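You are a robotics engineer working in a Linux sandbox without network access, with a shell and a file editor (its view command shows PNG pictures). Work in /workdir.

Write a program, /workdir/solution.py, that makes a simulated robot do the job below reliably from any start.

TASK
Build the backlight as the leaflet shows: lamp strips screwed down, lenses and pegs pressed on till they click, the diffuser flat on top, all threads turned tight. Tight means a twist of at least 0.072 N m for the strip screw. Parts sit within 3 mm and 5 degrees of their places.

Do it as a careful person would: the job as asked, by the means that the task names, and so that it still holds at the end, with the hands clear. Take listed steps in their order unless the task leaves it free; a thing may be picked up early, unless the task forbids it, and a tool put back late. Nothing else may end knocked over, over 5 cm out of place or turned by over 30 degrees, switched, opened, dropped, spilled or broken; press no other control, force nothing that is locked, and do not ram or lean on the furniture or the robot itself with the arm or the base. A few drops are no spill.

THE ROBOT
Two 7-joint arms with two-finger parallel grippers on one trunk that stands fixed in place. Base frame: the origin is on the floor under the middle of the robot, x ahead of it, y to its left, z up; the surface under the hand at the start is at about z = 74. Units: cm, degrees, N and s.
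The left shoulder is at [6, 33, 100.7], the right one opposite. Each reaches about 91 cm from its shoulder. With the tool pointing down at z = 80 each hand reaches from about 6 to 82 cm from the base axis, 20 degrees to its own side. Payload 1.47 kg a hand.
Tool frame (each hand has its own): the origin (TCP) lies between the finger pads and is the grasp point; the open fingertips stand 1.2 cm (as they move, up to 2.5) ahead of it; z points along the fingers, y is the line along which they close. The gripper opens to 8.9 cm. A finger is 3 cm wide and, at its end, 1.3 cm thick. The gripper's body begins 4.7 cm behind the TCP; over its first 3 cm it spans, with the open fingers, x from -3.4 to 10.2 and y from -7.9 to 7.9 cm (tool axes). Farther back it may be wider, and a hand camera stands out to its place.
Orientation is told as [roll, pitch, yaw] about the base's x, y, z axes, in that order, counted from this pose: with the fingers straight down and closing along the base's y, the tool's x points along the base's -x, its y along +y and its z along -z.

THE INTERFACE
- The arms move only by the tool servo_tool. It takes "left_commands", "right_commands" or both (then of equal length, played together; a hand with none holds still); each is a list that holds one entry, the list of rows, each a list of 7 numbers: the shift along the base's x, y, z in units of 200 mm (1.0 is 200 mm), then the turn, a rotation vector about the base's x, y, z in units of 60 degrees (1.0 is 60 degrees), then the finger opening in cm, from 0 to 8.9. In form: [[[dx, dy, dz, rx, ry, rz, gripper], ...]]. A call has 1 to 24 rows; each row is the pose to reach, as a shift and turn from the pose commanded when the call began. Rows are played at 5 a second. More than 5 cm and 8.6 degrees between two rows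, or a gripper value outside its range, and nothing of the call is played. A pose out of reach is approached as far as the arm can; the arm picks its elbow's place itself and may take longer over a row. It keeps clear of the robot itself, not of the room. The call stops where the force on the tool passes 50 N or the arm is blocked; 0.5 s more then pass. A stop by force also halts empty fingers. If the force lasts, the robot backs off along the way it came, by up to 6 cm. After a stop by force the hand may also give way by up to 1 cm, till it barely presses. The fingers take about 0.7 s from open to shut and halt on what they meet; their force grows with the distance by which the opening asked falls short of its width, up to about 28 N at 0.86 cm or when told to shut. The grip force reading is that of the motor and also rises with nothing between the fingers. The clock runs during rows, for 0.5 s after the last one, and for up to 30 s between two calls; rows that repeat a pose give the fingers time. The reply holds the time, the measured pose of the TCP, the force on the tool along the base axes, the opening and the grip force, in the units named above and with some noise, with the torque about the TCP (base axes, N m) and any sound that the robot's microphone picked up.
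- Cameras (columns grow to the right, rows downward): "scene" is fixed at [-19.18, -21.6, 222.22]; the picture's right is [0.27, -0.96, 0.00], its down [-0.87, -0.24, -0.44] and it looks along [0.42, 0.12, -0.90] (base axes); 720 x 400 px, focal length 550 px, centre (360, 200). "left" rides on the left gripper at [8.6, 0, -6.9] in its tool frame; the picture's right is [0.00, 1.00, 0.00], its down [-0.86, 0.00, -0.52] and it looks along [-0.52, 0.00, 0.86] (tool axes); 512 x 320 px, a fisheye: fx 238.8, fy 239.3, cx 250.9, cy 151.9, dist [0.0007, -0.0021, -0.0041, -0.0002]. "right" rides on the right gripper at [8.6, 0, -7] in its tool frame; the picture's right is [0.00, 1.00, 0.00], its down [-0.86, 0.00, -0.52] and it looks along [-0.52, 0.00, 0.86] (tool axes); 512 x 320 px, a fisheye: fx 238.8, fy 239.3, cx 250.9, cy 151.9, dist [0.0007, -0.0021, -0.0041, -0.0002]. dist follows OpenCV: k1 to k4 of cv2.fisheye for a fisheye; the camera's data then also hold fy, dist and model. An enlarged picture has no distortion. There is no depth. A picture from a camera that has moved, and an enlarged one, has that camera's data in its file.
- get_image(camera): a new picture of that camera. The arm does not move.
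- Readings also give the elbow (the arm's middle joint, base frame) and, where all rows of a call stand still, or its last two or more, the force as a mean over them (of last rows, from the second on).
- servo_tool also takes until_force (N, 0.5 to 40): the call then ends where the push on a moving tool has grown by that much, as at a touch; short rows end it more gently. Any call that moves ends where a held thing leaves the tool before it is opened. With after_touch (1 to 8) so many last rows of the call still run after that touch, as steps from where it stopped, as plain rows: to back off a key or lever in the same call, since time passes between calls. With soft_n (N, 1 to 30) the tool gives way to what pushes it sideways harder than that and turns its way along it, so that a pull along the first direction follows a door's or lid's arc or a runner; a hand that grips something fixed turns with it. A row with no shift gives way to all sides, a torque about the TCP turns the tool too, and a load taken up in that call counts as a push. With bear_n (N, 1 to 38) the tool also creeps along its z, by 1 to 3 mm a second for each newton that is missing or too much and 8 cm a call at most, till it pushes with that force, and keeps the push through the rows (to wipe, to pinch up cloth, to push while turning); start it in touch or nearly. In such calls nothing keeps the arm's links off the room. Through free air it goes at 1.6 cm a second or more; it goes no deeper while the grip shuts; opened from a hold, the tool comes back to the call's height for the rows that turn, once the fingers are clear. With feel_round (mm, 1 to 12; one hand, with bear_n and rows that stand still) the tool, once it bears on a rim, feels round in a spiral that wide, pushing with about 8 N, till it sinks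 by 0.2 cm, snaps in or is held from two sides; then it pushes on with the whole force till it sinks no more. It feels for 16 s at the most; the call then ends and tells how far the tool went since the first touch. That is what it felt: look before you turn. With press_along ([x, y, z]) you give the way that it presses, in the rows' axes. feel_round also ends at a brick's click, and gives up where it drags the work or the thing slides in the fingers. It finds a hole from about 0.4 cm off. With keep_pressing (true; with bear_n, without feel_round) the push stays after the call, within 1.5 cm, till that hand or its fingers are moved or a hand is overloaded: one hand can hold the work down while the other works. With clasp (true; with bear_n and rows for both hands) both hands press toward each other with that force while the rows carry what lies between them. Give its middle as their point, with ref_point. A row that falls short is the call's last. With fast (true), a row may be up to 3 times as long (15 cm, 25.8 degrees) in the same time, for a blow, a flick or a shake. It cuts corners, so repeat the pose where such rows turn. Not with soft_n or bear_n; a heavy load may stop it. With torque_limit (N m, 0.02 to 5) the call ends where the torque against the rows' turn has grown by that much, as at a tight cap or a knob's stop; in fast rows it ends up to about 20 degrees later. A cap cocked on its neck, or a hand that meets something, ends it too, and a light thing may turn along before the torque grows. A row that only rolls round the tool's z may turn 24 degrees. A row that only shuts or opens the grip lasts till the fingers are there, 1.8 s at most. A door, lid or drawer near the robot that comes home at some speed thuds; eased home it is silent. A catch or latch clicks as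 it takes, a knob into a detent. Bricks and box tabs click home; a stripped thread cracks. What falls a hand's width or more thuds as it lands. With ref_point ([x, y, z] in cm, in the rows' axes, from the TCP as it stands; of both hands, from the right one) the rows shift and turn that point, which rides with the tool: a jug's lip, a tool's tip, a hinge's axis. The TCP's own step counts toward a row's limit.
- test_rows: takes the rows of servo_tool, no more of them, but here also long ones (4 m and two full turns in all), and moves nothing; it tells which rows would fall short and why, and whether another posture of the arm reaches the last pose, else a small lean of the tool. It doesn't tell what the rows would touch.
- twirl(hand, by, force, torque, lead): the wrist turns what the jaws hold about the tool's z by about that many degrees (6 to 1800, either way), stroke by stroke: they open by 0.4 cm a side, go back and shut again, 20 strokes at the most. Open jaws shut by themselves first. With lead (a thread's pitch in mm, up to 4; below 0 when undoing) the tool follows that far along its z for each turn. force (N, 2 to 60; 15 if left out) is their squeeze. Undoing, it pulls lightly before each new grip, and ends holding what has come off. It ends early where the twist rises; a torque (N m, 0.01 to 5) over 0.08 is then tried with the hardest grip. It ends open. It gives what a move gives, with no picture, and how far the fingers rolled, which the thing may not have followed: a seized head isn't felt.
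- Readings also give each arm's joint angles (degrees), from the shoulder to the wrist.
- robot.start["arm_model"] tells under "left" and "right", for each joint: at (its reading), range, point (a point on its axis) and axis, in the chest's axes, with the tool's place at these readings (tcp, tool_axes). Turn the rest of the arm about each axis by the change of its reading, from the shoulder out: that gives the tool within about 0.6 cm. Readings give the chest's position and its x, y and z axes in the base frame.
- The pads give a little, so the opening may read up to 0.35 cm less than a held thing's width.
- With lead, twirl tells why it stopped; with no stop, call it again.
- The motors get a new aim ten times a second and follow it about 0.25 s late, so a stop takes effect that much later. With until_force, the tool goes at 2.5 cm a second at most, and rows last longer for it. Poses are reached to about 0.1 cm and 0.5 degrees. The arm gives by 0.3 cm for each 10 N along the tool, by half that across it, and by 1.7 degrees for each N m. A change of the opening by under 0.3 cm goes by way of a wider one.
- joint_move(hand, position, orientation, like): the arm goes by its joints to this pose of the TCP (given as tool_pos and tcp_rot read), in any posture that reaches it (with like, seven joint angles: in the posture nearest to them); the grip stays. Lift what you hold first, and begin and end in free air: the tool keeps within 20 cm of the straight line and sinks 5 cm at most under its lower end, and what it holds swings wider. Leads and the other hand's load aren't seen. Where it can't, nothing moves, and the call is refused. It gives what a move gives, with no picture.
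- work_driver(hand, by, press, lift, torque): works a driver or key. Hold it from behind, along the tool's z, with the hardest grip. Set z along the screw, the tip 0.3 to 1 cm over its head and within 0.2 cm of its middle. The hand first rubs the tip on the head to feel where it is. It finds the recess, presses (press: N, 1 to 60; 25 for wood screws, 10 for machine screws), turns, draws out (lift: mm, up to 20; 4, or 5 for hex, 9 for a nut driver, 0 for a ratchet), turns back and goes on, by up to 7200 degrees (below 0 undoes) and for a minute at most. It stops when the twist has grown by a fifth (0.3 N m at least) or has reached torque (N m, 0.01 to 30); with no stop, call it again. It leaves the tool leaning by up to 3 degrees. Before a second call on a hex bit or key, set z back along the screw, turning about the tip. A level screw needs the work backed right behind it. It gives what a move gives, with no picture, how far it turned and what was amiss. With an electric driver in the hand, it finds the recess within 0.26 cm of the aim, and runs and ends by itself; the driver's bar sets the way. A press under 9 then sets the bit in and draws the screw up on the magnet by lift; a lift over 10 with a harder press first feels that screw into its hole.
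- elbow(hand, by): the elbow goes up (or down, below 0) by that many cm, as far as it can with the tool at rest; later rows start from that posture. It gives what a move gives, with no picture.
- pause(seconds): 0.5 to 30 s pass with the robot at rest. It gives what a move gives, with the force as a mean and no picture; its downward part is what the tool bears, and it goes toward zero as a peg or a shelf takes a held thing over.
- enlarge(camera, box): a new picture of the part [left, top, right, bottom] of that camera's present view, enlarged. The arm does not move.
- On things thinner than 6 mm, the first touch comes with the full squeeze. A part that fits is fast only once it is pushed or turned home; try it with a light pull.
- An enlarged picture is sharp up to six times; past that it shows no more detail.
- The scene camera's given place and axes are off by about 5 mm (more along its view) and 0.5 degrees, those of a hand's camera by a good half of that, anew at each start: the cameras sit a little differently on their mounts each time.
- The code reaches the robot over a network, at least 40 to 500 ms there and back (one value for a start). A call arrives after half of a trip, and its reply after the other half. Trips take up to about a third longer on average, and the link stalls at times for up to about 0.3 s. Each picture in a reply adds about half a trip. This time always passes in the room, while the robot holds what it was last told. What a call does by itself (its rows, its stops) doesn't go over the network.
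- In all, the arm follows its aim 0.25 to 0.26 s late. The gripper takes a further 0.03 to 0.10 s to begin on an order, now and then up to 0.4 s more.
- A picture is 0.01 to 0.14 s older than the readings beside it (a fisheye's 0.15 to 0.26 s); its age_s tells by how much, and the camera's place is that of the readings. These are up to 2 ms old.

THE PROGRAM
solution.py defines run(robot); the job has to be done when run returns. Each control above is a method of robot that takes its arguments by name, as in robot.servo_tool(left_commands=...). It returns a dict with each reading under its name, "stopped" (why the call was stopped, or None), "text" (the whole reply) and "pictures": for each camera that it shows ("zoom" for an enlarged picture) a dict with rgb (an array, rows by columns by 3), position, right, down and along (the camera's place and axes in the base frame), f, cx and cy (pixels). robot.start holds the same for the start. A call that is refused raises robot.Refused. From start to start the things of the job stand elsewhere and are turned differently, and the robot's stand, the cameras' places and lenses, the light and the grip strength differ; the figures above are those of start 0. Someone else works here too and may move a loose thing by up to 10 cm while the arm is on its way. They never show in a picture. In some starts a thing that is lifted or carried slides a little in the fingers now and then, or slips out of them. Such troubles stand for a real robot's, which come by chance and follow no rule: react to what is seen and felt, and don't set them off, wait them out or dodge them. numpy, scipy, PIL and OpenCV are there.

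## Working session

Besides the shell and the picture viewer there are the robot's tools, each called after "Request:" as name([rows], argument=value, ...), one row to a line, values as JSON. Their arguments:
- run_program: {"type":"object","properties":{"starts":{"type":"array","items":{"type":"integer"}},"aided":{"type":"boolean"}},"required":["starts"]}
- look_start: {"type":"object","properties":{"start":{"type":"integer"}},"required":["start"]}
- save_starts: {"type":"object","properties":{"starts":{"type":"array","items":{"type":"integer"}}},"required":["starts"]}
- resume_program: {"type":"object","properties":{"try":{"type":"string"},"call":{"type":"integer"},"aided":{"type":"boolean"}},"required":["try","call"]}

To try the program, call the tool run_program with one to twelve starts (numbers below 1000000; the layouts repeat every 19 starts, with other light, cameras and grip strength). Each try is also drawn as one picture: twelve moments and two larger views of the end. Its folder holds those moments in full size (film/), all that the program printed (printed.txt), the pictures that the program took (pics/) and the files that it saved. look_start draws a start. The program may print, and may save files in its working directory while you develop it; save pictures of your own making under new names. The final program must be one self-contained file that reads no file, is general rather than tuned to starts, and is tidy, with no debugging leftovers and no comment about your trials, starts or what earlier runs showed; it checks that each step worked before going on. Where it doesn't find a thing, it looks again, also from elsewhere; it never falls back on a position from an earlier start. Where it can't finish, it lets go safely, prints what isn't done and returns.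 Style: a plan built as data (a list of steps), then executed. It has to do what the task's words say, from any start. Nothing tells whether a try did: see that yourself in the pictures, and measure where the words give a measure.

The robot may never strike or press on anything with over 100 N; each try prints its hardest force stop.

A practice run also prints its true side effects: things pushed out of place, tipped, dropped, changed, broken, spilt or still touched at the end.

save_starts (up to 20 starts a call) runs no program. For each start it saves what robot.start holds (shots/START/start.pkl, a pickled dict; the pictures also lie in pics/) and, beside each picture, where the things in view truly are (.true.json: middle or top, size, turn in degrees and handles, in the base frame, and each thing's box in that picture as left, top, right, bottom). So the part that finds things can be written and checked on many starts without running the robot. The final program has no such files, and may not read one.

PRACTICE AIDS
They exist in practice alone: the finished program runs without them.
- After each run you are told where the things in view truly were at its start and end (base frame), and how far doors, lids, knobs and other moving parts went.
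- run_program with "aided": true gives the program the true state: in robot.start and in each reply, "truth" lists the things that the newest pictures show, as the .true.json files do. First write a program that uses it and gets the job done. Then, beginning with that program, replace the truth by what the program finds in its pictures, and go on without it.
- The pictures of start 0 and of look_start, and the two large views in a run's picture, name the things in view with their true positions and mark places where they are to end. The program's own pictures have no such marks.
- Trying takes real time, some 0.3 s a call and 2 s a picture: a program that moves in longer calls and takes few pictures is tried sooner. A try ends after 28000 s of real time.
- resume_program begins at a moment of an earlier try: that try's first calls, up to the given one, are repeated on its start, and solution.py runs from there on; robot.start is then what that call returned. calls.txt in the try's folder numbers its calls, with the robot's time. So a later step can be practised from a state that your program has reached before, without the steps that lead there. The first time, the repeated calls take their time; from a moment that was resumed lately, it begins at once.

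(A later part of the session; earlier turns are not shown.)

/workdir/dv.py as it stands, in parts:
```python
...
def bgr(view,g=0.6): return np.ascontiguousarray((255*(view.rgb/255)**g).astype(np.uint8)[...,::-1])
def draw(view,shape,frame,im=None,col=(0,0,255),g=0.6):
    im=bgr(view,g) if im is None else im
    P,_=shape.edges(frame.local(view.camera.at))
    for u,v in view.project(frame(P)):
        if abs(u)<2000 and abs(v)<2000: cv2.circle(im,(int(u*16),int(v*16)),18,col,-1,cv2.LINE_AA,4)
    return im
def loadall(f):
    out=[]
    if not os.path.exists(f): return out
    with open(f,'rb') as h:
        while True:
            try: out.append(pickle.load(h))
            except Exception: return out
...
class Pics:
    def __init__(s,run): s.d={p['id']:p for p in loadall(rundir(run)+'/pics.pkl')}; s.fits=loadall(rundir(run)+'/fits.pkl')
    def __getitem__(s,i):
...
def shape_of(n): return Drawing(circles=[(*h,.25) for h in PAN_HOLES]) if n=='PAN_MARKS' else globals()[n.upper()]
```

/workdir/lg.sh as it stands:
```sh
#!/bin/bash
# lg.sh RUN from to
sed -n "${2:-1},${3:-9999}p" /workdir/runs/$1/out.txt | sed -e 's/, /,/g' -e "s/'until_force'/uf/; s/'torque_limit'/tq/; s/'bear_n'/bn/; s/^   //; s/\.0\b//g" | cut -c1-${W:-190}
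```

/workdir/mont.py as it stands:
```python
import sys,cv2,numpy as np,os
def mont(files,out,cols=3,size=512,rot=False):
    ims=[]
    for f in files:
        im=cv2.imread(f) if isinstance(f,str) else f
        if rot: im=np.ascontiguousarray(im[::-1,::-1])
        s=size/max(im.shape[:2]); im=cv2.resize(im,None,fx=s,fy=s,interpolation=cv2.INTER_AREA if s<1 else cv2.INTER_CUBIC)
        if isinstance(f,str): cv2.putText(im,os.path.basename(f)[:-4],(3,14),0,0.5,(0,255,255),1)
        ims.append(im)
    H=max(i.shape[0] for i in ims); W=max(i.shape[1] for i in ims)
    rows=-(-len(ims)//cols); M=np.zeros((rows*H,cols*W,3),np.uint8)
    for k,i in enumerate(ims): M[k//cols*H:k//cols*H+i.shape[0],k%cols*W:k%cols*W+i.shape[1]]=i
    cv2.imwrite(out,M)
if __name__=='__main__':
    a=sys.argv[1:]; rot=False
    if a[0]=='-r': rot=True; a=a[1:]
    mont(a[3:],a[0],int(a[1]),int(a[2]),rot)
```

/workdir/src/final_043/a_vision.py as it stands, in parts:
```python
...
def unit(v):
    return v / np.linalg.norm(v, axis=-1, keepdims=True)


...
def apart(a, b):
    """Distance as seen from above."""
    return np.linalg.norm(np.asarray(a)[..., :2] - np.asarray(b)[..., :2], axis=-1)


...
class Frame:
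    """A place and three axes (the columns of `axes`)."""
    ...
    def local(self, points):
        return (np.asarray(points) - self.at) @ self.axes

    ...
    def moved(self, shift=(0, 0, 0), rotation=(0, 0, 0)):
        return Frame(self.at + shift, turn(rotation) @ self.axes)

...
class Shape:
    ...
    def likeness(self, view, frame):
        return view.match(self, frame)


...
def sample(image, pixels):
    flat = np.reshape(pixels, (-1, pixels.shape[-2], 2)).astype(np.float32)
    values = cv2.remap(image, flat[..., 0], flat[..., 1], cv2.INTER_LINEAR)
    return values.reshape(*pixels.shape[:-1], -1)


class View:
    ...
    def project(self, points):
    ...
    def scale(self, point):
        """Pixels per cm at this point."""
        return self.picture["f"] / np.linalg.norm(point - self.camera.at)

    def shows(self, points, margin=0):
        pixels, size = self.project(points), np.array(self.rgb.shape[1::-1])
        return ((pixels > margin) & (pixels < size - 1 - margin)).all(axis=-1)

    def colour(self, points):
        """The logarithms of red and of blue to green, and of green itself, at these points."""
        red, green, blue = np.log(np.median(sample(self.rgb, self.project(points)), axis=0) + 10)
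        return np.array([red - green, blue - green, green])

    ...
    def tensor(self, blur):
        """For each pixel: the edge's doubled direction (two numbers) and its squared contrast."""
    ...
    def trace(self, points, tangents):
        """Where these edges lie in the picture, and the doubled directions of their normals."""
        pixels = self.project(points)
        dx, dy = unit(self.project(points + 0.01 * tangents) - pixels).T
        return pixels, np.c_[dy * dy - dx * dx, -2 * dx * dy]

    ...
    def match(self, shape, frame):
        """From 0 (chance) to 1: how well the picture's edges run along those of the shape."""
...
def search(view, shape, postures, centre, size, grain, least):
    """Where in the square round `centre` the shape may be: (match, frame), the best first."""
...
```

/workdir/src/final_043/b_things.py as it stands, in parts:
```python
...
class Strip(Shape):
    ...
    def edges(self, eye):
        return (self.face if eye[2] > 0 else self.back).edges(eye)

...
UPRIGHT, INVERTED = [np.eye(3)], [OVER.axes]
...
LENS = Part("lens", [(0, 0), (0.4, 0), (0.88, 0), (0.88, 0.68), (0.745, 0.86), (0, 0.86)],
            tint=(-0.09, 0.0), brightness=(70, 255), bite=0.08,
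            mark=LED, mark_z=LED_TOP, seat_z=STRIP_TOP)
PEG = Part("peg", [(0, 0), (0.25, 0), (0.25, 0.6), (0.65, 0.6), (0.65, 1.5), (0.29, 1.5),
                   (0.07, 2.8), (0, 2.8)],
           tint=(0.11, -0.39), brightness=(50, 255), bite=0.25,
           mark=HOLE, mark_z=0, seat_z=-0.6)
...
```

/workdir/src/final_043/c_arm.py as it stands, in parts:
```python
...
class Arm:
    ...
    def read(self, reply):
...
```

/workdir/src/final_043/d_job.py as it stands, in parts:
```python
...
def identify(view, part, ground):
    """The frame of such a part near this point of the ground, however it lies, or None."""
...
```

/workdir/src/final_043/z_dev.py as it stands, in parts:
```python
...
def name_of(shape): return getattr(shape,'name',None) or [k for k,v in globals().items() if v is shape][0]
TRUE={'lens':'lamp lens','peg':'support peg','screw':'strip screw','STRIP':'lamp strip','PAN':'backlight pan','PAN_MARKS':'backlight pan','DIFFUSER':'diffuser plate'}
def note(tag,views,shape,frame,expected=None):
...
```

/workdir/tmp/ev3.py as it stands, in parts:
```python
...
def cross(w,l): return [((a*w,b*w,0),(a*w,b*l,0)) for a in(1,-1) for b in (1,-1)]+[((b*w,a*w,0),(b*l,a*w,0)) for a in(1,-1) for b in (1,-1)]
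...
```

View /workdir/runs/044_start113/film.png

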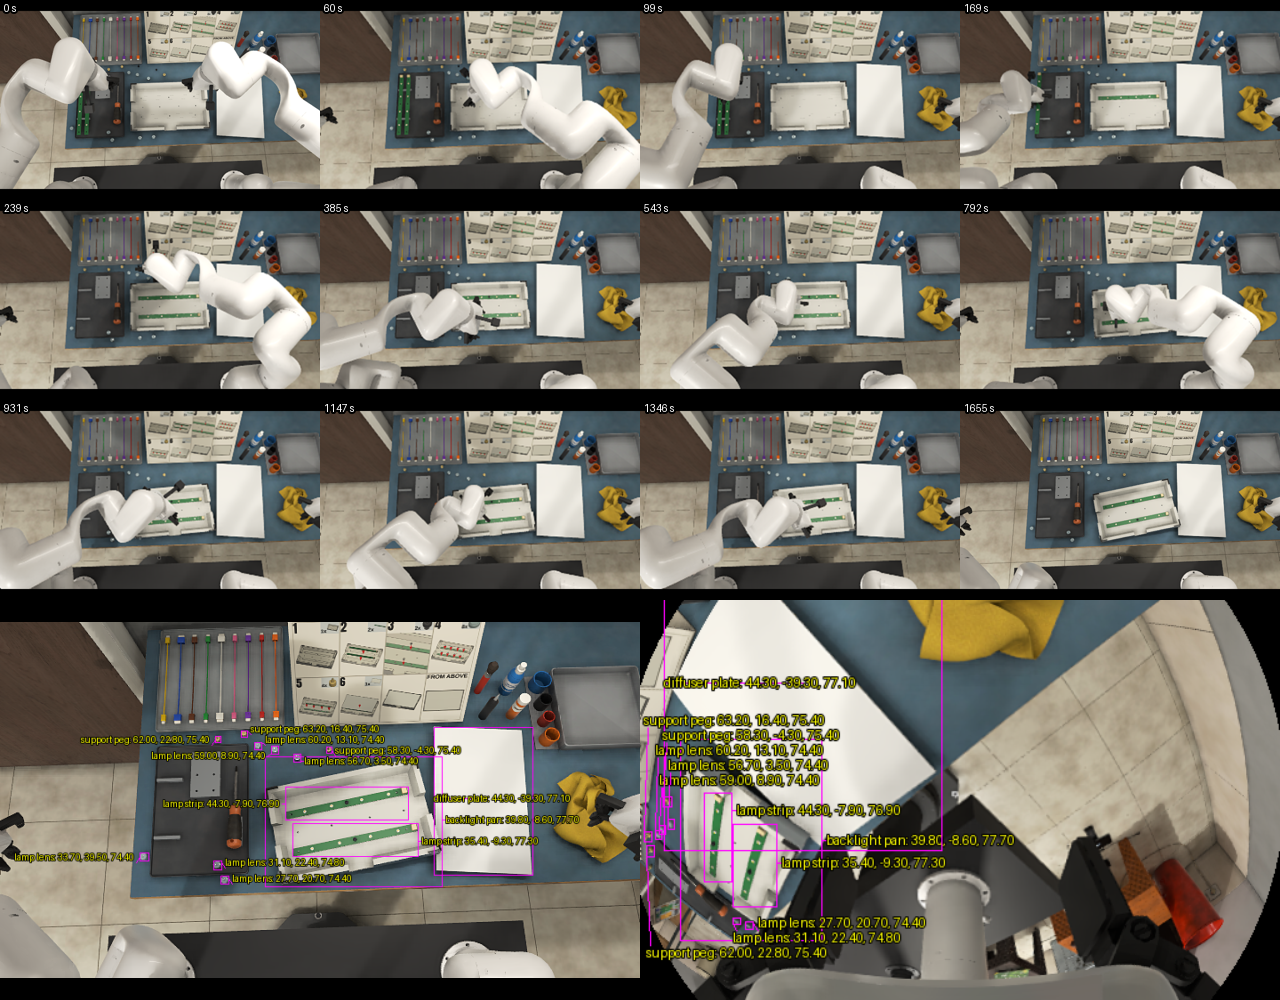

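```bash
cd /workdir; W=200 ./lg.sh 044_start113 588 624 | grep -v "settled\|^scan\|fits\|true"; W=200 ./lg.sh 044_start113 272 287 ; grep -c "^   pull" runs/04[1-4]*/out.txt | grep -v ":0" | tr '\n' ' '
```

```text
held screw [226] [0.81] [36.17,-7.99,79.09] y175.9 t0 d [0.01,0.02,0]
> r {uf: 3} [34.64,-7.72,78.68,0.2,0,175.4] F [-0.7,-0.1,0.9] w 0.9 STOP
> r {uf: 3} [34.68,-7.88,78.63,0,0,175.4] F [0.7,0.3,1.7] w 0.87 STOP
touch [0.02,-0.07,1.07]
> r {bn: 4} [37.23,-7.08,78.62,0.6,-0.3,41.9] F [-0.5,-0.5,2.8] w 0.87 
> r {bn: 4} [35.83,-9.47,78.61,-0.3,0.2,-104.9] F [0.8,-0.2,3.9] w 0.87 
pull -0.3 [35.77,-9.54,78.75]
pull -0.1 [35.87,-9.52,79.04]
pull -0.1 [35.85,-9.52,79.43]
pull 0.4 [35.82,-9.52,79.67]
pull 0.1 [35.8,-9.5,79.97]
pull -0.4 [35.81,-9.5,80.26]
pull 1.1 [35.79,-9.52,80.56]
sight HOLE [227] [0.87] [36.25,-7.9,75.09] y-86.3 t0 d [0.11,0.04,0]
sight screw [228] [0.84] [36.17,-8,79.01] y176.4 t0 d [0.03,-0.03,0]
held screw [228] [0.84] [36.17,-8,79.01] y176.4 t0 d [0.03,-0.03,0]
> r {uf: 3} [34.67,-7.67,78.36,-0.2,-0.1,175.4] F [-0.7,-0.9,-0.4] w 0.87 STOP
> r {uf: 3} [34.86,-7.73,78.34,-0.2,0,175.4] F [-0.3,-1.4,0] w 0.87 STOP
touch [0.12,0.01,0.78]
> r {bn: 4} [37.38,-6.8,78.27,0.2,0.4,42.1] F [-2.5,1.5,2.5] w 0.87 
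> r {bn: 4} [36.27,-9.28,78.24,-0.1,-0.1,-105] F [1.1,0.8,3.8] w 0.87 
pull -0.5 [36.12,-9.38,78.26]
pull -0.5 [35.95,-9.39,78.57]
pull 0.1 [36.08,-9.42,78.82]
pull 0.4 [35.97,-9.37,79.2]
pull -0.8 [36.04,-9.42,79.46]
pull 0.4 [36.07,-9.45,79.72]
pull -0.9 [36.02,-9.43,80.09]
> r {} [35.34,-8.11,82.34,-0.5,-0.3,88.2] F [0,0.4,0.3] w 0.01 STOP stopped in row 9 (right hand): the held thing left the tool; the commanded pose is now the measured one
!! MISHAP start a screw by hand the right hand lost what it held 
> r {uf: 5} [35.16,-8.17,85.2,-0.4,-0.2,88.2] F [0.1,0.9,0] w 0.01 
locate PAN [229] [0.69] [40.11,-8.5,74.89] y-80.2 t0
sight PAN_MARKS [230] [0.36] [39.69,-8.55,74.89] y-81 t0 d [-0.42,-0.05,0]
> r {uf: 5} [39.82,-13.27,99.48,-0.1,-19,130.4] F [-0.3,-0.1,0.1] w 8.87 
settled 5 [-0,-0.01,0.06,-0.4,0.1,0.28]
> r {uf: 3} [36.47,-5.96,78.12,0.4,-0.1,175.1] F [0.4,0.5,-0.2] w 0.86 STOP
touch [-0.11,0.08,0.54]
> r {bn: 4} [38.81,-5.11,78.12,0.3,0.1,41.7] F [-0.5,-0.9,6.3] w 0.86 
> r {bn: 4} [37.48,-7.31,77.83,0.3,-0,-105] F [1.3,0,3.6] w 0.86 
pull 0.1 [37.33,-7.57,77.82]
pull -0.4 [37.3,-7.46,78.24]
pull -0.6 [37.4,-7.48,78.48]
pull 0 [37.39,-7.39,78.81]
pull -1.2 [37.38,-7.43,79.1]
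pull -0.5 [37.34,-7.37,79.46]
pull -0.7 [37.35,-7.42,79.73]
sight HOLE [124] [0.13] [38.38,-6.9,75.09] y-89.8 t0 d [0.49,-0.78,0]
elbow left [-60.7,-59.1,83.2,89.1,41.3,89.6,68.4] [-104.2,-15.6,162.9,91.1,-14.4,78.6,105.6]
locate PAN [125] [0.79] [39.68,-7.18,74.89] y-86.6 t0
sight PAN_MARKS [126] [0.6] [39.75,-7.26,74.89] y-86.5 t0 d [0.06,-0.08,0]
runs/044_start100/out.txt:2 runs/044_start101/out.txt:3 runs/044_start102/out.txt:3 runs/044_start103/out.txt:3 runs/044_start105/out.txt:3 runs/044_start107/out.txt:3 runs/044_start110/out.txt:4 runs/044_start111/out.txt:3 runs/044_start113/out.txt:37 runs/044_start96/out.txt:2 runs/044_start97/out.txt:2 runs/044_start98/out.txt:3 
```

```bash
cd /workdir; python3 - <<E
exec(open('dv.py').read())
P=Pics('044_start113')
import cv2,numpy as np
ids=sorted(P.d)[-9:]; print(ids)
ims=[cv2.resize(bgr(P[i]),(500,500)) for i in (228,229,230)]
cv2.imwrite('/tmp/a.png',np.hstack(ims))
E
tail -22 runs/044_start113/printed.txt | head -8; tail -32 runs/044_start113/calls.txt | tr '\n' ';'
```

```text
[226, 227, 228, 229, 230, 231, 232, 233, 234]
start a screw by hand: the left arm is held up
start a screw by hand: the right hand lost what it held
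Not done: start a screw by hand
Not done: spin a screw down
Not done: spin a screw down
Not done: turn a screw tight
Not done: turn a screw tight
Not done: put the screwdriver back
809 1579.0 s servo_tool;810 1584.0 s servo_tool;811 1584.2 s enlarge;812 1584.6 s enlarge;813 1587.2 s servo_tool;814 1588.3 s servo_tool;815 1589.2 s servo_tool;816 1590.5 s servo_tool;817 1595.2 s servo_tool;818 1600.5 s servo_tool;819 1602.2 s servo_tool;820 1604.7 s servo_tool;821 1606.4 s servo_tool;822 1608.1 s servo_tool;823 1609.8 s servo_tool;824 1611.6 s servo_tool;825 1613.3 s servo_tool;826 1618.0 s servo_tool;827 1620.3 s servo_tool;828 1623.2 s servo_tool;829 1625.7 s servo_tool;830 1625.9 s enlarge;831 1627.9 s enlarge;832 1631.3 s servo_tool;833 1631.5 s enlarge;834 1634.7 s enlarge;835 1638.3 s enlarge;836 1641.4 s enlarge;837 1645.7 s servo_tool;838 1647.7 s servo_tool;839 1652.4 s servo_tool;840 1654.9 s servo_tool;
```

View /tmp/a.png

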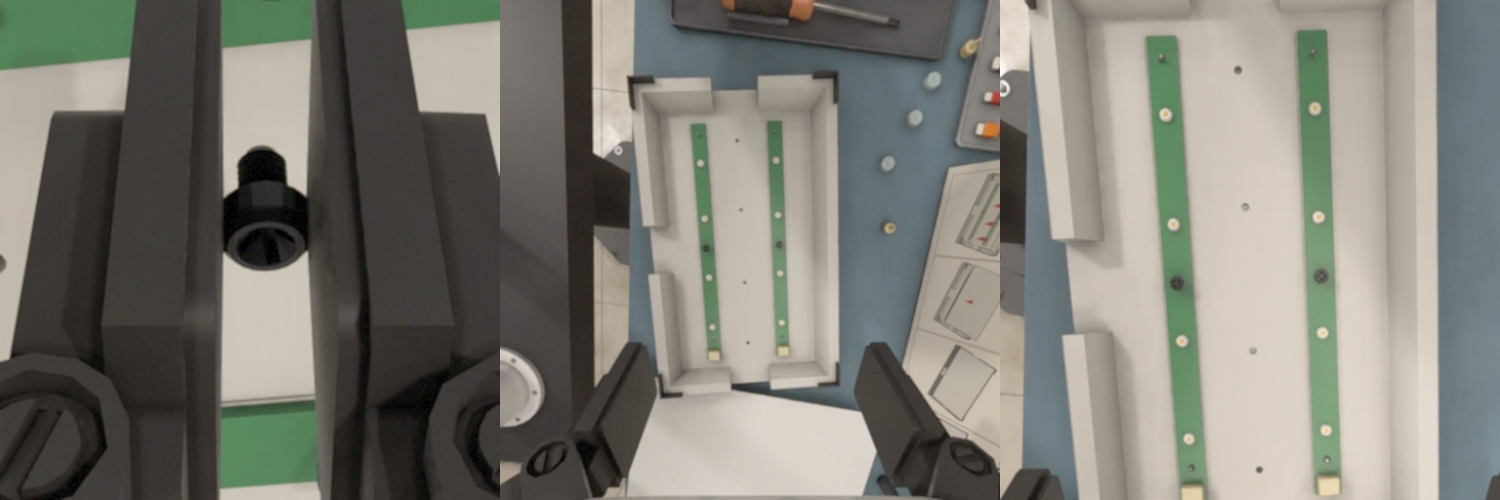

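```bash
cd /workdir; python3 - <<'E'
import glob,re
rows=[]
for f in sorted(glob.glob('runs/0[2-4]*/out.txt')):
    L=open(f).read().split('\n'); off=None
    for i,l in enumerate(L):
        m=re.match(r'\s+grasp ([\d.]+) \[0.88\] \[([-\d.]+)',l)
        if m: off=float(m.group(2))
        if l.startswith('   pull') and not L[i-1].startswith('   pull'):
            j=i; p=[]
            while L[j].startswith('   pull'): p.append(L[j].split()[1]); j+=1
            t=[x for x in L[i-6:i] if 'touch' in x]
            zs=[re.search(r'\} \[([^\]]*)\]',x).group(1).split(',')[2] for x in L[i-5:i] if x.startswith('   >')]
            rows.append((f[5:-8],off,t[-1].split(',')[-1] if t else '',zs[-3:],p))
import collections
print(len(rows), collections.Counter(len(r[4]) for r in rows))
for r in rows:
    if len(r[4])>2 or (r[1] and abs(r[1])>0.95): print(*r)
E
```

```text
102 Counter({1: 55, 2: 35, 3: 7, 7: 5})
031_start18 None  0.07] [' 77.69', ' 77.58', ' 77.6'] ['0.2', '0.2', '-0.3']
031_start18 None  -0.0] [' 77.62', ' 77.61', ' 77.6'] ['0.3', '-1.1', '-0.2']
031_start18 None  -0.02] [' 77.6', ' 77.61', ' 77.6'] ['-1.0', '0.3', '0.0']
031_start18 None  0.04] [' 77.66', ' 77.6', ' 77.6'] ['0.1', '-0.7', '0.0']
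031_start18 None  -0.03] [' 77.59', ' 77.62', ' 77.63'] ['-0.2', '-0.1', '-0.5']
033_start18 None  0.58] [' 78.16', ' 77.88', ' 77.85'] ['-0.3', '-0.4', '-0.2']
036_start18 None  0.45] [' 77.97', ' 77.63', ' 77.59'] ['2.0', '-0.7', '0.2']
044_start107 -1.21  0.37] [' 77.92', ' 77.89', ' 77.87'] ['-2.4']
044_start111 1.15  0.7] [' 78.25', ' 78.0', ' 78.0'] ['-2.1']
044_start113 -1.17  0.54] [' 78.12', ' 78.12', ' 77.83'] ['0.1', '-0.4', '-0.6', '0.0', '-1.2', '-0.5', '-0.7']
044_start113 0.01  1.23] [' 78.79', ' 78.78', ' 78.81'] ['-0.2', '-0.3', '-0.4', '0.5', '-0.1', '-0.3', '-0.3']
044_start113 -1.23  1.09] [' 78.65', ' 78.66', ' 78.64'] ['0.2', '0.5', '0.5', '-0.4', '0.1', '-0.8', '0.0']
044_start113 -1.23  1.07] [' 78.63', ' 78.62', ' 78.61'] ['-0.3', '-0.1', '-0.1', '0.4', '0.1', '-0.4', '1.1']
044_start113 -1.23  0.78] [' 78.34', ' 78.27', ' 78.24'] ['-0.5', '-0.5', '0.1', '0.4', '-0.8', '0.4', '-0.9']
```

```bash
cd /workdir; ls -d runs/*start18 | tr '\n' ' '; for r in 033 036; do echo "== $r"; n=$(grep -n "^   pull" runs/${r}_start18/out.txt | sed -n 2p | cut -d: -f1); awk '/meeting/{c++} c>=1' runs/${r}_start18/out.txt | grep -v "settled\|scan\|fits\|true\|elbow\|seen" | head -34 | sed -e 's/, /,/g' | cut -c1-120; done; grep -l "meeting" runs/0[3-4]*/out.txt | xargs grep -l "pull" | tr '\n' ' '
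```

```text
runs/030_start18 runs/031_start18 runs/032_start18 runs/033_start18 runs/034_start18 runs/035_start18 runs/036_start18 runs/037_start18 runs/038_start18 == 033
   meeting [0.04,0.01,0.0]
   > r {'until_force': 4} [42.22,0.2,93.66,0.7,27.7,-89.6] F [0.3,0.1,0.5] w 1.71 
   > r {'until_force': 3} [42.31,0.8,92.48,0.6,27.6,-89.5] F [0.4,0.1,0.1] w 1.71 
   grasp 0.87 0.88 [-1.09,-0.0,2.3]
   sight HOLE [67] [0.91] [46.78,-6.08,75.11] y-89.9 t0 d [-0.02,-0.07,0.0]
   sight screw [68] [0.84] [46.78,-6.21,79.12] y168.3 t0 d [0.03,-0.1,0.0] TRUE [46.7,-6.1] [78.3,79.5] 147.0 4
   held screw [68] [0.84] [46.78,-6.21,79.12] y168.3 t0 d [0.03,-0.1,0.0] TRUE [46.7,-6.1] [78.3,79.5] 147.0 4
   > r {'until_force': 3} [45.68,-5.72,78.5,-0.1,-0.1,168.7] F [-0.3,-0.2,-0.3] w 0.87 
   > r {'until_force': 3} [45.71,-5.72,78.16,-0.1,-0.1,168.7] F [0.4,0.0,-0.2] w 0.87 STOP
   touch [0.02,0.04,0.58]
   > r {'bear_n': 4} [47.72,-5.36,77.88,-0.1,0.1,35.1] F [-3.0,-0.8,4.8] w 0.87 
   > r {'bear_n': 4} [46.51,-7.02,77.85,0.2,-0.1,-111.2] F [-0.7,2.2,3.2] w 0.87 
   pull -0.3 [46.43,-7.16,77.87]
   pull -0.4 [46.4,-7.15,78.21]
   pull -0.2 [46.4,-7.14,78.49]
   > r {} [46.52,-6.9,82.42,0.1,-0.2,-95.4] F [0.4,-0.5,-0.4] w 0.0 STOP stopped in row 6 (right hand): the held thing l
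!! MISHAP start a screw by hand the right hand lost what it held
   > r {'until_force': 5} [46.54,-6.89,85.22,0.1,-0.2,-95.3] F [-0.5,0.4,0.2] w 0.0 
   locate PAN [69] [0.86] [42.13,-5.95,74.91] y-89.1 t0 TRUE [42.1,-5.8] [74.0,78.0] -89.0 0
   sight PAN_MARKS [70] [0.78] [42.11,-5.93,74.91] y-89.1 t0 d [-0.02,0.02,0.0] TRUE [42.1,-5.8] [74.0,78.0] -89.0 0
== start a screw by hand (4.5,)
   identify screw [75] [0.94] [46.62,-5.8,75.74] y0.0 t0 TRUE [46.6,-5.7] [74.8,75.9] -135.0 0
   grasp right fit yaw -90.0 lean 0 at [0.0,0.0,2.28] play 0.8 cost 0.17 crowd 0.17 refused 0
   sight screw [76] [0.78] [46.58,-5.92,75.74] y0.0 t0 d [-0.04,-0.12,0.0] TRUE [46.6,-5.7] [74.8,75.9] -135.0 0
   hover screw [75,76] [0.67,0.75] [46.61,-5.93,75.74] y0.0 t0 d [-0.01,-0.13,0.0] TRUE [46.6,-5.7] [74.8,75.9] -135.0 0
   > r {'until_force': 4} [46.53,-5.92,79.55,0.1,0.1,-90.1] F [0.6,-0.4,0.5] w 1.69 
   > r {'until_force': 3} [46.57,-5.94,78.02,0.1,0.1,-90.1] F [-0.4,0.9,0.0] w 1.69 
   grasp 0.9 0.88 [-0.01,-0.0,2.28]
   > r {'until_force': 4.5} [46.53,-5.94,77.97,0.0,0.0,-90.1] F [-1.3,-1.2,1.0] w 0.9 STOP
-- done; call 227 t 441.8 rt 474
== start a screw by hand (-4.5,)
   identify screw [77] [0.74] [61.15,-0.49,74.86] y0.0 t0 TRUE [61.2,-0.5] [74.0,75.1] -42.0 0
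   grasp right fit yaw 160.0 lean 0 at [0.0,0.0,2.28] play 0.8 cost 0.18 crowd 0.0 refused 0
   sight screw [78] [0.81] [61.14,-0.57,74.86] y0.0 t0 d [-0.01,-0.08,0.0] TRUE [61.2,-0.5] [74.0,75.1] -42.0 0
== 036
   meeting [-0.25,0.15,-0.0]
   > r {'until_force': 4} [42.2,0.22,94.65,0.0,29.0,-90.0] F [-0.1,0.3,-1.1] w 1.25 
   > r {'until_force': 3} [42.2,0.97,93.27,-0.4,28.6,-90.1] F [0.5,-0.1,0.4] w 1.25 
   grasp 0.9 0.88 [-1.2,0.0,2.24]
   sight HOLE [93] [0.9] [37.63,-6.35,75.11] y-90.0 t0 d [-0.19,-0.3,0.0]
   sight screw [94] [0.55] [37.88,-6.07,79.11] y175.4 t0 d [0.21,-0.14,0.0] TRUE [37.6,-6.0] [78.3,79.7] 174.0 13
   held screw [94] [0.55] [37.88,-6.07,79.11] y175.4 t0 d [0.21,-0.14,0.0] TRUE [37.6,-6.0] [78.3,79.7] 174.0 13
   > r {'until_force': 3} [36.23,-6.13,78.37,0.1,0.1,175.3] F [0.1,0.3,0.1] w 0.9 
   > r {'until_force': 3} [36.22,-6.08,77.97,0.1,0.2,175.3] F [-0.6,-0.5,0.6] w 0.9 STOP
   touch [-0.01,0.03,0.45]
   > r {'bear_n': 4} [38.64,-5.32,77.63,0.1,0.4,41.6] F [-4.4,0.5,4.1] w 0.9 
   > r {'bear_n': 4} [37.66,-7.72,77.59,0.4,0.2,-105.0] F [3.4,0.4,5.0] w 0.87 
   pull 2.0 [37.46,-7.83,77.59]
   pull -0.7 [37.3,-7.88,77.83]
   pull 0.2 [37.33,-7.86,78.11]
   > r {} [36.83,-6.74,82.45,0.0,-0.4,55.0] F [0.3,-0.2,0.0] w 0.0 STOP stopped in row 5 (right hand): the held thing le
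!! MISHAP start a screw by hand the right hand lost what it held 
   > r {'until_force': 5} [36.81,-6.74,85.19,0.0,-0.4,55.0] F [-0.5,0.8,-0.4] w 0.0 
   locate PAN [95] [0.78] [40.1,-7.68,74.91] y-84.4 t0 TRUE [40.3,-7.7] [74.0,78.9] -84.0 2
   sight PAN_MARKS [96] [0.56] [40.21,-7.74,74.91] y-84.5 t0 d [0.11,-0.06,0.0] TRUE [40.3,-7.7] [74.0,78.9] -84.0 2
== start a screw by hand (-4.5,)
   identify screw [101] [0.88] [35.83,-8.18,75.74] y0.0 t0 TRUE [35.8,-8.1] [75.4,76.6] 69.0 2
   grasp right fit yaw 130.0 lean 0 at [0.0,0.0,2.28] play 0.8 cost 0.17 crowd 0.17 refused 0
   sight screw [102] [0.74] [36.07,-8.51,75.74] y0.0 t0 d [0.23,-0.33,0.0] TRUE [35.8,-8.1] [75.4,76.6] 69.0 2
   hover screw [101,102] [0.92,0.74] [35.84,-8.2,76.33] y0.0 t0 d [0.0,-0.01,0.59] TRUE [35.8,-8.1] [75.4,76.6] 69.0 2
   > r {'until_force': 4} [35.88,-8.19,80.1,-0.1,0.2,130.1] F [0.3,0.0,-1.1] w 1.62 
   > r {'until_force': 3} [35.83,-8.25,78.62,0.0,-0.3,130.1] F [-0.8,0.0,-0.3] w 1.62 
   grasp 0.88 0.88 [0.02,0.0,2.29]
   > r {'until_force': 4.5} [35.78,-8.26,78.64,0.0,-0.3,130.1] F [-0.6,0.5,0.6] w 0.88 STOP
-- done; call 299 t 627.7 rt 590
   > r {'until_force': 5} [35.79,-8.24,85.61,0.0,-0.4,130.1] F [-1.1,-0.2,0.0] w 1.85 
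runs/033_start18/out.txt runs/035_start14/out.txt runs/035_start17/out.txt runs/035_start18/out.txt runs/036_start18/out.txt runs/044_start102/out.txt runs/044_start113/out.txt 
```

```bash
cd /workdir; n=$(grep -n "MISHAP" runs/044_start105/out.txt | tail -10 | head -1 | cut -d: -f1); W=170 ./lg.sh 044_start105 $((n-8)) $((n+75)) | grep -v "settled\|fits\|true\|^elbow\|scan lens\|seen lens\|seen screw" | head -48
```

```text
> l {uf: 4} [38.24,-17.87,79.2,0,0,-85] F [-0.4,0.1,-0.2] w 1.24 
> l {uf: 3} [38.12,-17.94,77.61,0,0.1,-85] F [-0.3,0.8,0.6] w 1.24 
grasp 0.41 [0.5] [-1.98,-0,2.1]
> l {uf: 4.5} [38.18,-17.27,80.61,0,0,-85] F [0.2,-0.3,-0.6] w 0.41 
> l {} [38.01,-16.67,88.57,0,-0.1,-55.2] F [0.3,-0.3,0] w 0 STOP stopped in row 8 (left hand): the held thing left the tool; the commanded pose is now the measured one
!! MISHAP press a peg in the left hand lost what it held 
> l {uf: 5} [38.06,-16.73,91.41,-0.1,-0.1,-55.2] F [-0.2,-0.2,0.5] w 0 
locate PAN [149] [0.84] [38.02,-25.13,74.9] y-92.3 t0
sight PAN_MARKS [150] [0.86] [37.99,-25.1,74.9] y-92.3 t0 d [-0.03,0.04,0]
== press a peg in ((12.5,0),)
  seen peg 
!! MISHAP press a peg in no loose one was found 
> r {uf: 5} [58.2,-59.03,99.11,0,-19.3,-60] F [-0.7,0.9,0] w 8.88 
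locate PAN [187] [0.84] [37.96,-25.09,74.9] y-92.3 t0
sight PAN_MARKS [188] [0.85] [37.95,-25.08,74.9] y-92.3 t0 d [-0.01,0.01,0]
== press a peg in ((12.5,0),)
scan peg [215] [0.54] [41.74,-38.93,75.95] y0 t0
  seen peg 0.54(42,-39)
identify peg [225] [0.34] [41.84,-39,75.98] y0 t0
  seen peg 
!! MISHAP press a peg in no loose one was found 
> r {uf: 5} [58.94,-43.39,99.29,0.1,-18.9,-123.3] F [0.3,0.1,-0.1] w 8.88 
locate PAN [258] [0.84] [37.96,-25.11,74.9] y-92.2 t0
sight PAN_MARKS [259] [0.86] [37.95,-25.09,74.9] y-92.3 t0 d [-0.01,0.02,0]
== press a peg in ((12.5,0),)
  seen peg 
!! MISHAP press a peg in no loose one was found 
> r {uf: 5} [58.67,-59.1,99.39,-0.1,-18.9,-59.9] F [-0.8,0.1,0.8] w 8.88 
locate PAN [296] [0.84] [37.92,-25.12,74.9] y-92.2 t0
sight PAN_MARKS [297] [0.85] [37.91,-25.11,74.9] y-92.3 t0 d [-0.01,0.01,0]
== press a peg in ((12.5,0),)
  seen peg 
!! MISHAP press a peg in no loose one was found 
> r {uf: 5} [58.26,-50.1,99.45,-0.2,-19.3,-84.5] F [0.2,0.6,0.4] w 8.88 
locate PAN [334] [0.84] [37.95,-25.1,74.9] y-92.2 t0
sight PAN_MARKS [335] [0.85] [37.93,-25.09,74.9] y-92.3 t0 d [-0.02,0,0]
== press a peg in ((12.5,0),)
  seen peg 
!! MISHAP press a peg in no loose one was found 
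> r {uf: 5} [58.85,-43.39,99.26,-0.3,-18.9,-123] F [1.1,-0.3,0] w 8.88 
locate PAN [372] [0.83] [37.94,-25.11,74.9] y-92.3 t0
sight PAN_MARKS [373] [0.86] [37.93,-25.1,74.9] y-92.3 t0 d [-0.01,0.01,0]
```

```bash
cd /workdir; n=$(grep -n "MISHAP" runs/044_start98/out.txt | tail -10 | head -1 | cut -d: -f1); W=170 ./lg.sh 044_start98 $((n-8)) $((n+40)) | grep -v "settled\|fits\|true\|^elbow\|^scan\|seen " | head -30
```

```text
stroke 132.14 False depth 0.05 [-0.3,4.61,0.6] [-0.5,0.2,8.7]
sight MIDDLE_HOLES [84] [0.99] [42.59,-9.18,74.9] y-89.7 t0 d [0.01,0,0]
> r {uf: 2} [42.56,-9.25,95.58,0.1,-0.2,33] F [0.5,0,-0.9] w 2.98 
> r {uf: 2} [42.6,-9.24,94.62,0.1,-0.3,33] F [0.6,-0.2,0.6] w 2.98 STOP
bit [0.6,0.67,0.6,0.71,0.63,0.67]
aim [0.57,0.41,19.72] -0.01
pointed 1 [-0.05,0.01,0]
> r {uf: 2} [47.11,-9.19,95.72,0.9,1.7,95] F [-0.5,-0.2,1.2] w 1.96 STOP
!! MISHAP turn a screw tight the right hand lost what it held 
> r {uf: 5} [47.06,-9.07,98.67,0.9,1.7,95] F [0.4,0.6,-0.9] w 1.96 
locate PAN [86] [0.86] [42.49,-9.14,74.9] y-89.7 t0
sight PAN_MARKS [87] [0.7] [42.51,-9.15,74.9] y-89.7 t0 d [0.02,-0.01,0]
== turn a screw tight (4.5,)
locate DRIVER [92] NONE
locate DRIVER [93] NONE
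locate DRIVER [94] NONE
locate DRIVER [95] NONE
locate DRIVER [96] NONE
locate DRIVER [97] NONE
locate DRIVER [98] NONE
locate DRIVER [99] NONE
locate DRIVER [100] NONE
locate DRIVER [101] NONE
locate DRIVER [102] NONE
locate DRIVER [103] [0.53] [50.34,49.5,77.32] y164.9 t0
sight DRIVER [104] NONE
sight DRIVER [104] [0.03] [49.78,46.19,77.32] y-10.4 t0 d [-0.56,-3.31,0]
ends DRIVER [104] [0.03] [49.78,46.19,77.32] y-10.4 t0
> l {uf: 5} [52.74,42.91,104.75,0.1,-19,110.2] F [0,0.2,0.5] w 8.86 
locate PAN [105] [0.84] [42.61,-9.2,74.9] y-89.8 t0
```

```bash
cd /workdir; python3 - <<E
exec(open('dv.py').read())
import cv2,numpy as np
P=Pics('044_start105'); Q=Pics('044_start98')
ims=[cv2.resize(bgr(P[i]),(500,500)) for i in (149,150,151)]+[cv2.resize(bgr(Q[i]),(500,500)) for i in (86,87,92)]
cv2.imwrite('/tmp/a.png',np.vstack([np.hstack(ims[:3]),np.hstack(ims[3:])]))
for i in range(151,156): print(i, P[i].shows(np.array([35.6,-14.1,75.5])), P[i].project(np.array([35.6,-14.1,75.5])))
E
```

```text
151 True [ 11.22009402 441.10944544]
152 True [219.94410763 107.66964183]
153 False [345.64381324 580.56867382]
154 False [543.71021606 324.59968786]
155 False [-31.36086799 429.65358938]
```

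View /tmp/a.png

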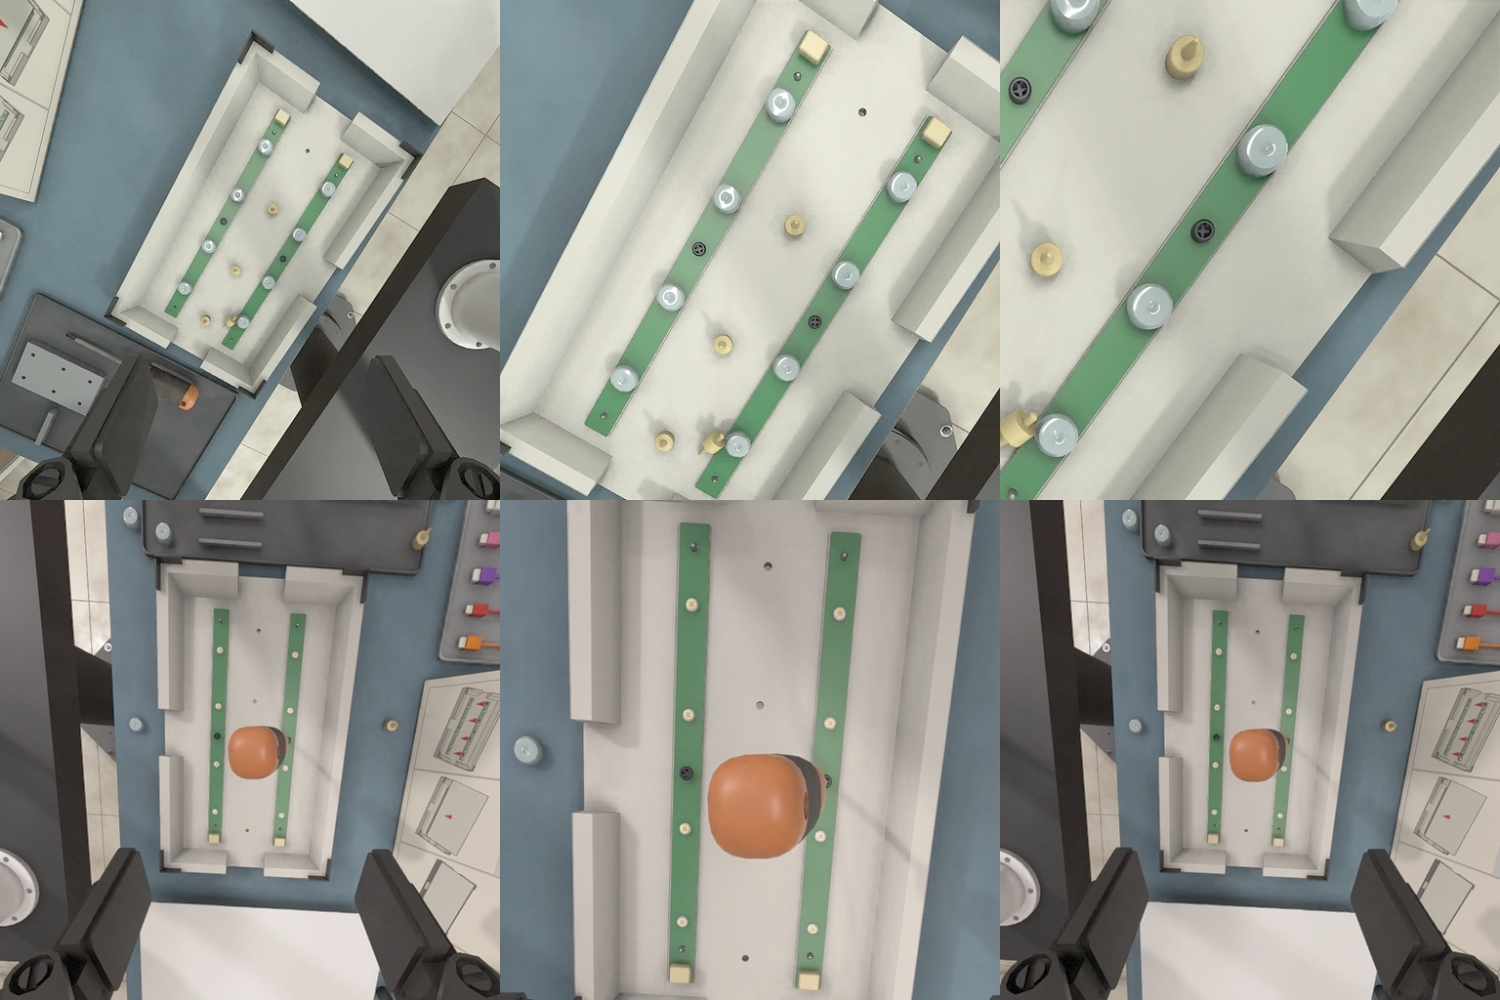

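```bash
cd /workdir; sed -n '/^def search/,$p' src/final/a_vision.py; python3 - <<E
exec(open('dv.py').read())
import cv2,numpy as np
P=Pics('044_start105'); T=np.array([35.6,-14.1,75.5])
ims=[]
for i in sorted(P.d):
    if i<151 or i>190: continue
    v=P[i]
    if not v.shows(T,40): continue
    hits=search(v,PEG,UPRIGHT+INVERTED+PEG.lying,np.r_[T[:2],75.35],15,PEG.radius/11,0.2)
    near=[(round(s,2),round(f.tilt),round(PEG.likeness(v,f),2),round(v.match(PEG,f),2)) for s,f in hits if apart(f.at,T)<1.2]
    f=identify(v,PEG,np.r_[T[:2],74.9])
    print(i,near[:4], f and (f.at.round(2),f.tilt,PEG.likeness(v,f),v.match(PEG,f)))
    best=max((f for s,f in hits if apart(f.at,T)<1.2),key=lambda f:v.match(PEG,f),default=None)
    if best:
        im=draw(v,PEG,best); u,w=v.project(T).astype(int); ims.append(cv2.resize(im[max(0,w-60):w+60,max(0,u-60):u+60],(400,400)))
cv2.imwrite('/tmp/a.png',np.hstack(ims[:4]))
E
```

```text
def search(view, shape, postures, centre, size, grain, least):
    """Where in the square round `centre` the shape may be: (match, frame), the best first."""
    outlines = [shape.edges(Frame(centre, axes).local(view.camera.at)) for axes in postures]
    reach = int(max(np.linalg.norm(points, axis=1).max() for points, _ in outlines) / grain) + 4
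    flat = view.from_above(centre, size + 2 * reach * grain, grain)
    tensor = flat.tensor(1.0)
    directions = tensor[..., :2] / (tensor[..., 2:] + np.float32(View.FAINT ** 2))
    maps = []
    for axes, (points, tangents) in zip(postures, outlines):
        pixels, normals = flat.trace(centre + points @ axes.T, tangents @ axes.T)
        columns, rows = np.rint(pixels - flat.project(centre) + reach).astype(int).T
        stencil = np.zeros((2 * reach + 1, 2 * reach + 1, 2), np.float32)
        np.add.at(stencil, (rows.clip(0, 2 * reach), columns.clip(0, 2 * reach)), normals)
        maps.append(cv2.matchTemplate(directions, stencil / len(points), cv2.TM_CCORR))
    best, which = np.max(maps, axis=0), np.argmax(maps, axis=0)
    peaks = np.argwhere((best >= cv2.dilate(best, np.ones((7, 7)))) & (best > least))
    found = [(best[row, column],
              Frame(flat.cast([column + reach, row + reach], centre[2]),
                    postures[which[row, column]])) for row, column in peaks]
    return sorted(found, key=lambda item: -item[0])


def refine(views, shape, frame, shifts=(X, Y), turns=(), blurs=(4.0, 2.0, 1.2)):
    """Moves the frame along `shifts` and about `turns` till the shape's edges fit the views."""
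    for blur in blurs:
        outlines = [shape.edges(frame.local(view.camera.at)) for view in views]
        step = blur / min(view.scale(frame.at) for view in views)
        lever = np.radians(np.linalg.norm(outlines[0][0], axis=1).max())
        basis = step * np.array([[*s, 0, 0, 0] for s in shifts]
                                + [[0, 0, 0, *(t / lever)] for t in turns])

        def misfit(amounts):
            trial = frame.moved(*np.split(amounts @ basis, 2))
            edges = [view.contrast(trial(points), tangents @ trial.axes.T, blur)
                     for view, (points, tangents) in zip(views, outlines)]
            return 1e-3 * amounts @ amounts - np.mean([np.log(e + 0.03).mean() for e in edges])

        simplex = np.vstack([np.zeros(len(basis)), 0.7 * np.eye(len(basis))])
        options = dict(initial_simplex=simplex, xatol=0.04, fatol=1.0)
        best = minimize(misfit, simplex[0], method="Nelder-Mead", options=options).x
        frame = frame.moved(*np.split(best @ basis, 2))
    return frame

152 [(np.float32(0.49), 180, np.float64(0.44), np.float64(0.44)), (np.float32(0.43), 180, np.float64(0.39), np.float64(0.39)), (np.float32(0.38), 90, np.float64(0.34), np.float64(0.34)), (np.float32(0.28), 90, np.float64(0.2), np.float64(0.2))] None
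156 [(np.float32(0.43), 90, np.float64(0.44), np.float64(0.44)), (np.float32(0.41), 180, np.float64(0.37), np.float64(0.37)), (np.float32(0.38), 0, np.float64(0.33), np.float64(0.33)), (np.float32(0.38), 90, np.float64(0.35), np.float64(0.35))] None
187 [(np.float32(0.36), 90, np.float64(0.16), np.float64(0.16)), (np.float32(0.35), 0, np.float64(0.42), np.float64(0.42)), (np.float32(0.31), 0, np.float64(0.17), np.float64(0.37)), (np.float32(0.29), 180, np.float64(0.13), np.float64(0.28))] None
188 [(np.float32(0.44), 90, np.float64(0.4), np.float64(0.4)), (np.float32(0.32), 90, np.float64(0.35), np.float64(0.35)), (np.float32(0.31), 90, np.float64(0.35), np.float64(0.35)), (np.float32(0.26), 90, np.float64(-0.45), np.float64(0.24))] None
```

View /tmp/a.png

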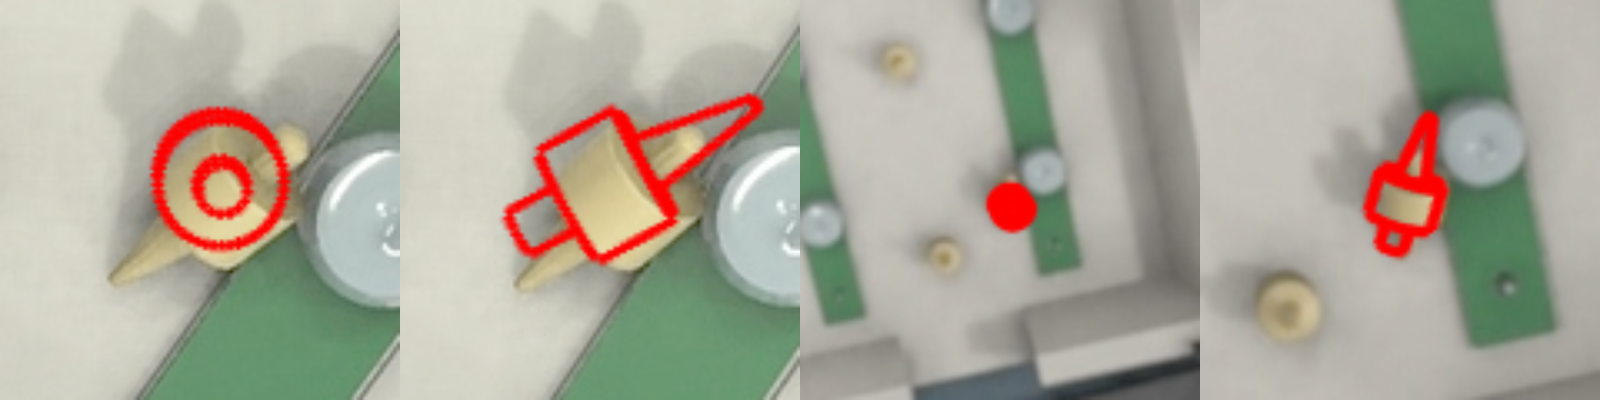

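```bash
cd /workdir; cat > /tmp/ll.py <<'E'
exec(open('dv.py').read())
import collections
rows=[]
for d in sorted(glob.glob('runs/0[3-4]*_start*')):
    fits=[f for f in loadall(d+'/fits.pkl') if f[1]=='lens' and f[0] in('scan','identify') and 50<Frame(f[3],f[4]).tilt<130]
    if not fits: continue
    P=Pics(d[5:]); n=0
    for tag,_,ids,at,axes in fits:
        T=P.d[ids[0]]['truth']; F=Frame(at,axes)
        if T: true=any(t['name']=='lamp lens' and apart(t['centre'],at)<0.7 and 50<t['tilt']<130 for t in T)
        elif '044' in d: true=False
        else: continue
        v=P[ids[0]]; L=LENS.likeness(v,F)
        if not true and (L<0.62 or n>12): continue
        n+=not true
        u,w=v.project(at); s=v.scale(at); M=np.array([[s/20,0,u-40*s/20],[0,s/20,w-40*s/20]])
        crop=cv2.warpAffine(bgr(v),M,(80,80),flags=cv2.WARP_INVERSE_MAP|1)
        pts,tan=LENS.edges(F.local(v.camera.at)); pix,nor=v.trace(F(pts),tan@F.axes.T); fo=sample(v.tensor(1.5),pix)
        sc=(fo[:,:2]*nor).sum(1)/(fo[:,2]+.03**2)
        side=unit(np.cross(Z,F.axes[:,2])); along=(F(pts)-at)@side
        ends=[sc[along*k>0.8].mean() for k in(1,-1)]
        ins=v.colour(at+np.outer(np.linspace(-.6,.6,9),side))
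        out=[np.abs(v.colour(at+k*1.25*side+np.outer(np.linspace(-.25,.25,5),F.axes[:,2]))-v.colour(at+k*0.6*side+np.outer(np.linspace(-.25,.25,5),F.axes[:,2]))).max() for k in(1,-1)]
        rows.append((true,d[5:],tag,ids[0],L,min(ends),min(out),ins,crop))
pickle.dump(rows,open('/tmp/ll.pkl','wb'))
T=[r for r in rows if r[0]]; F=[r for r in rows if not r[0]]
print(len(T),len(F))
for r in T[:40]: print(r[1],r[2],r[3],np.round(r[4:7],2),r[7].round(2))
for k in (4,5,6): print(k,np.percentile([r[k] for r in F],[50,75,90,97,100]).round(2))
print(np.percentile([r[7] for r in F],[5,25,50,75,95],axis=0).round(2))
E
timeout 550 python3 - < /tmp/ll.py
```

```text
3 76
030_start1 identify 32 [0.84 0.76 0.11] [-0.1  -0.04  5.04]
030_start6 identify 28 [0.85 0.4  0.1 ] [-0.14  0.01  4.95]
031_start6 identify 28 [0.87 0.65 0.12] [-0.14  0.01  5.05]
4 [0.68 0.72 0.75 0.82 0.85]
5 [-0.19 -0.07  0.11  0.4   0.66]
6 [0.01 0.03 0.12 0.17 0.44]
[[-0.04 -0.08  4.43]
 [-0.03 -0.06  4.62]
 [-0.01 -0.04  4.84]
 [ 0.02  0.01  4.94]
 [ 0.04  0.03  5.25]]
```

```bash
cd /workdir; cat > /tmp/ll.py <<'E'
exec(open('dv.py').read())
rows=[]
for d in sorted(glob.glob('runs/0[3-4]*_start*')):
    fits=[f for f in loadall(d+'/fits.pkl') if f[0] in('scan','identify') and 50<Frame(f[3],f[4]).tilt<130]
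    if not fits: continue
    P=Pics(d[5:]); n=0
    for tag,name,ids,at,axes in fits:
        part=shape_of(name); F=Frame(at,axes)
        if tag=='scan' and name=='lens':
            n+=1
            if n%4: continue
        v=P[ids[0]]; L=part.likeness(v,F)
        if L<0.62: continue
        u,w=v.project(at); s=v.scale(at); M=np.array([[s/18,0,u-36*s/18],[0,s/18,w-36*s/18]])
        crop=cv2.warpAffine(bgr(v),M,(72,72),flags=cv2.WARP_INVERSE_MAP|1)
        side=unit(np.cross(Z,F.axes[:,2]))*2*part.radius
        m=max(v.match(part,F.moved(k*side)) for k in(1,-1))
        rows.append((name,d[5:],tag,ids[0],L,m,crop))
pickle.dump(rows,open('/tmp/ll.pkl','wb'))
for name in 'lens','peg','screw':
    R=[r for r in rows if r[0]==name]; print(name,len(R), np.percentile([r[5] for r in R],[10,50,75,90,100]).round(2))
R=sorted([r for r in rows if r[0]=='lens'],key=lambda r:-(r[4]-max(0,r[5]-0.15)))[:80]
ims=[]
for r in R:
    im=np.vstack([r[6],np.zeros((14,72,3),np.uint8)]); cv2.putText(im,'%.2f %.2f'%r[4:6],(0,83),0,0.38,(255,255,255)); ims.append(im)
while len(ims)%16: ims.append(0*ims[0])
cv2.imwrite('/tmp/a.png',np.vstack([np.hstack(ims[i:i+16]) for i in range(0,len(ims),16)]))
E
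timeout 570 python3 - < /tmp/ll.py
```

```text
lens 105 [0.23 0.61 0.67 0.73 0.77]
peg 300 [0.04 0.06 0.08 0.15 0.23]
screw 75 [-0.04  0.    0.04  0.11  0.33]
```

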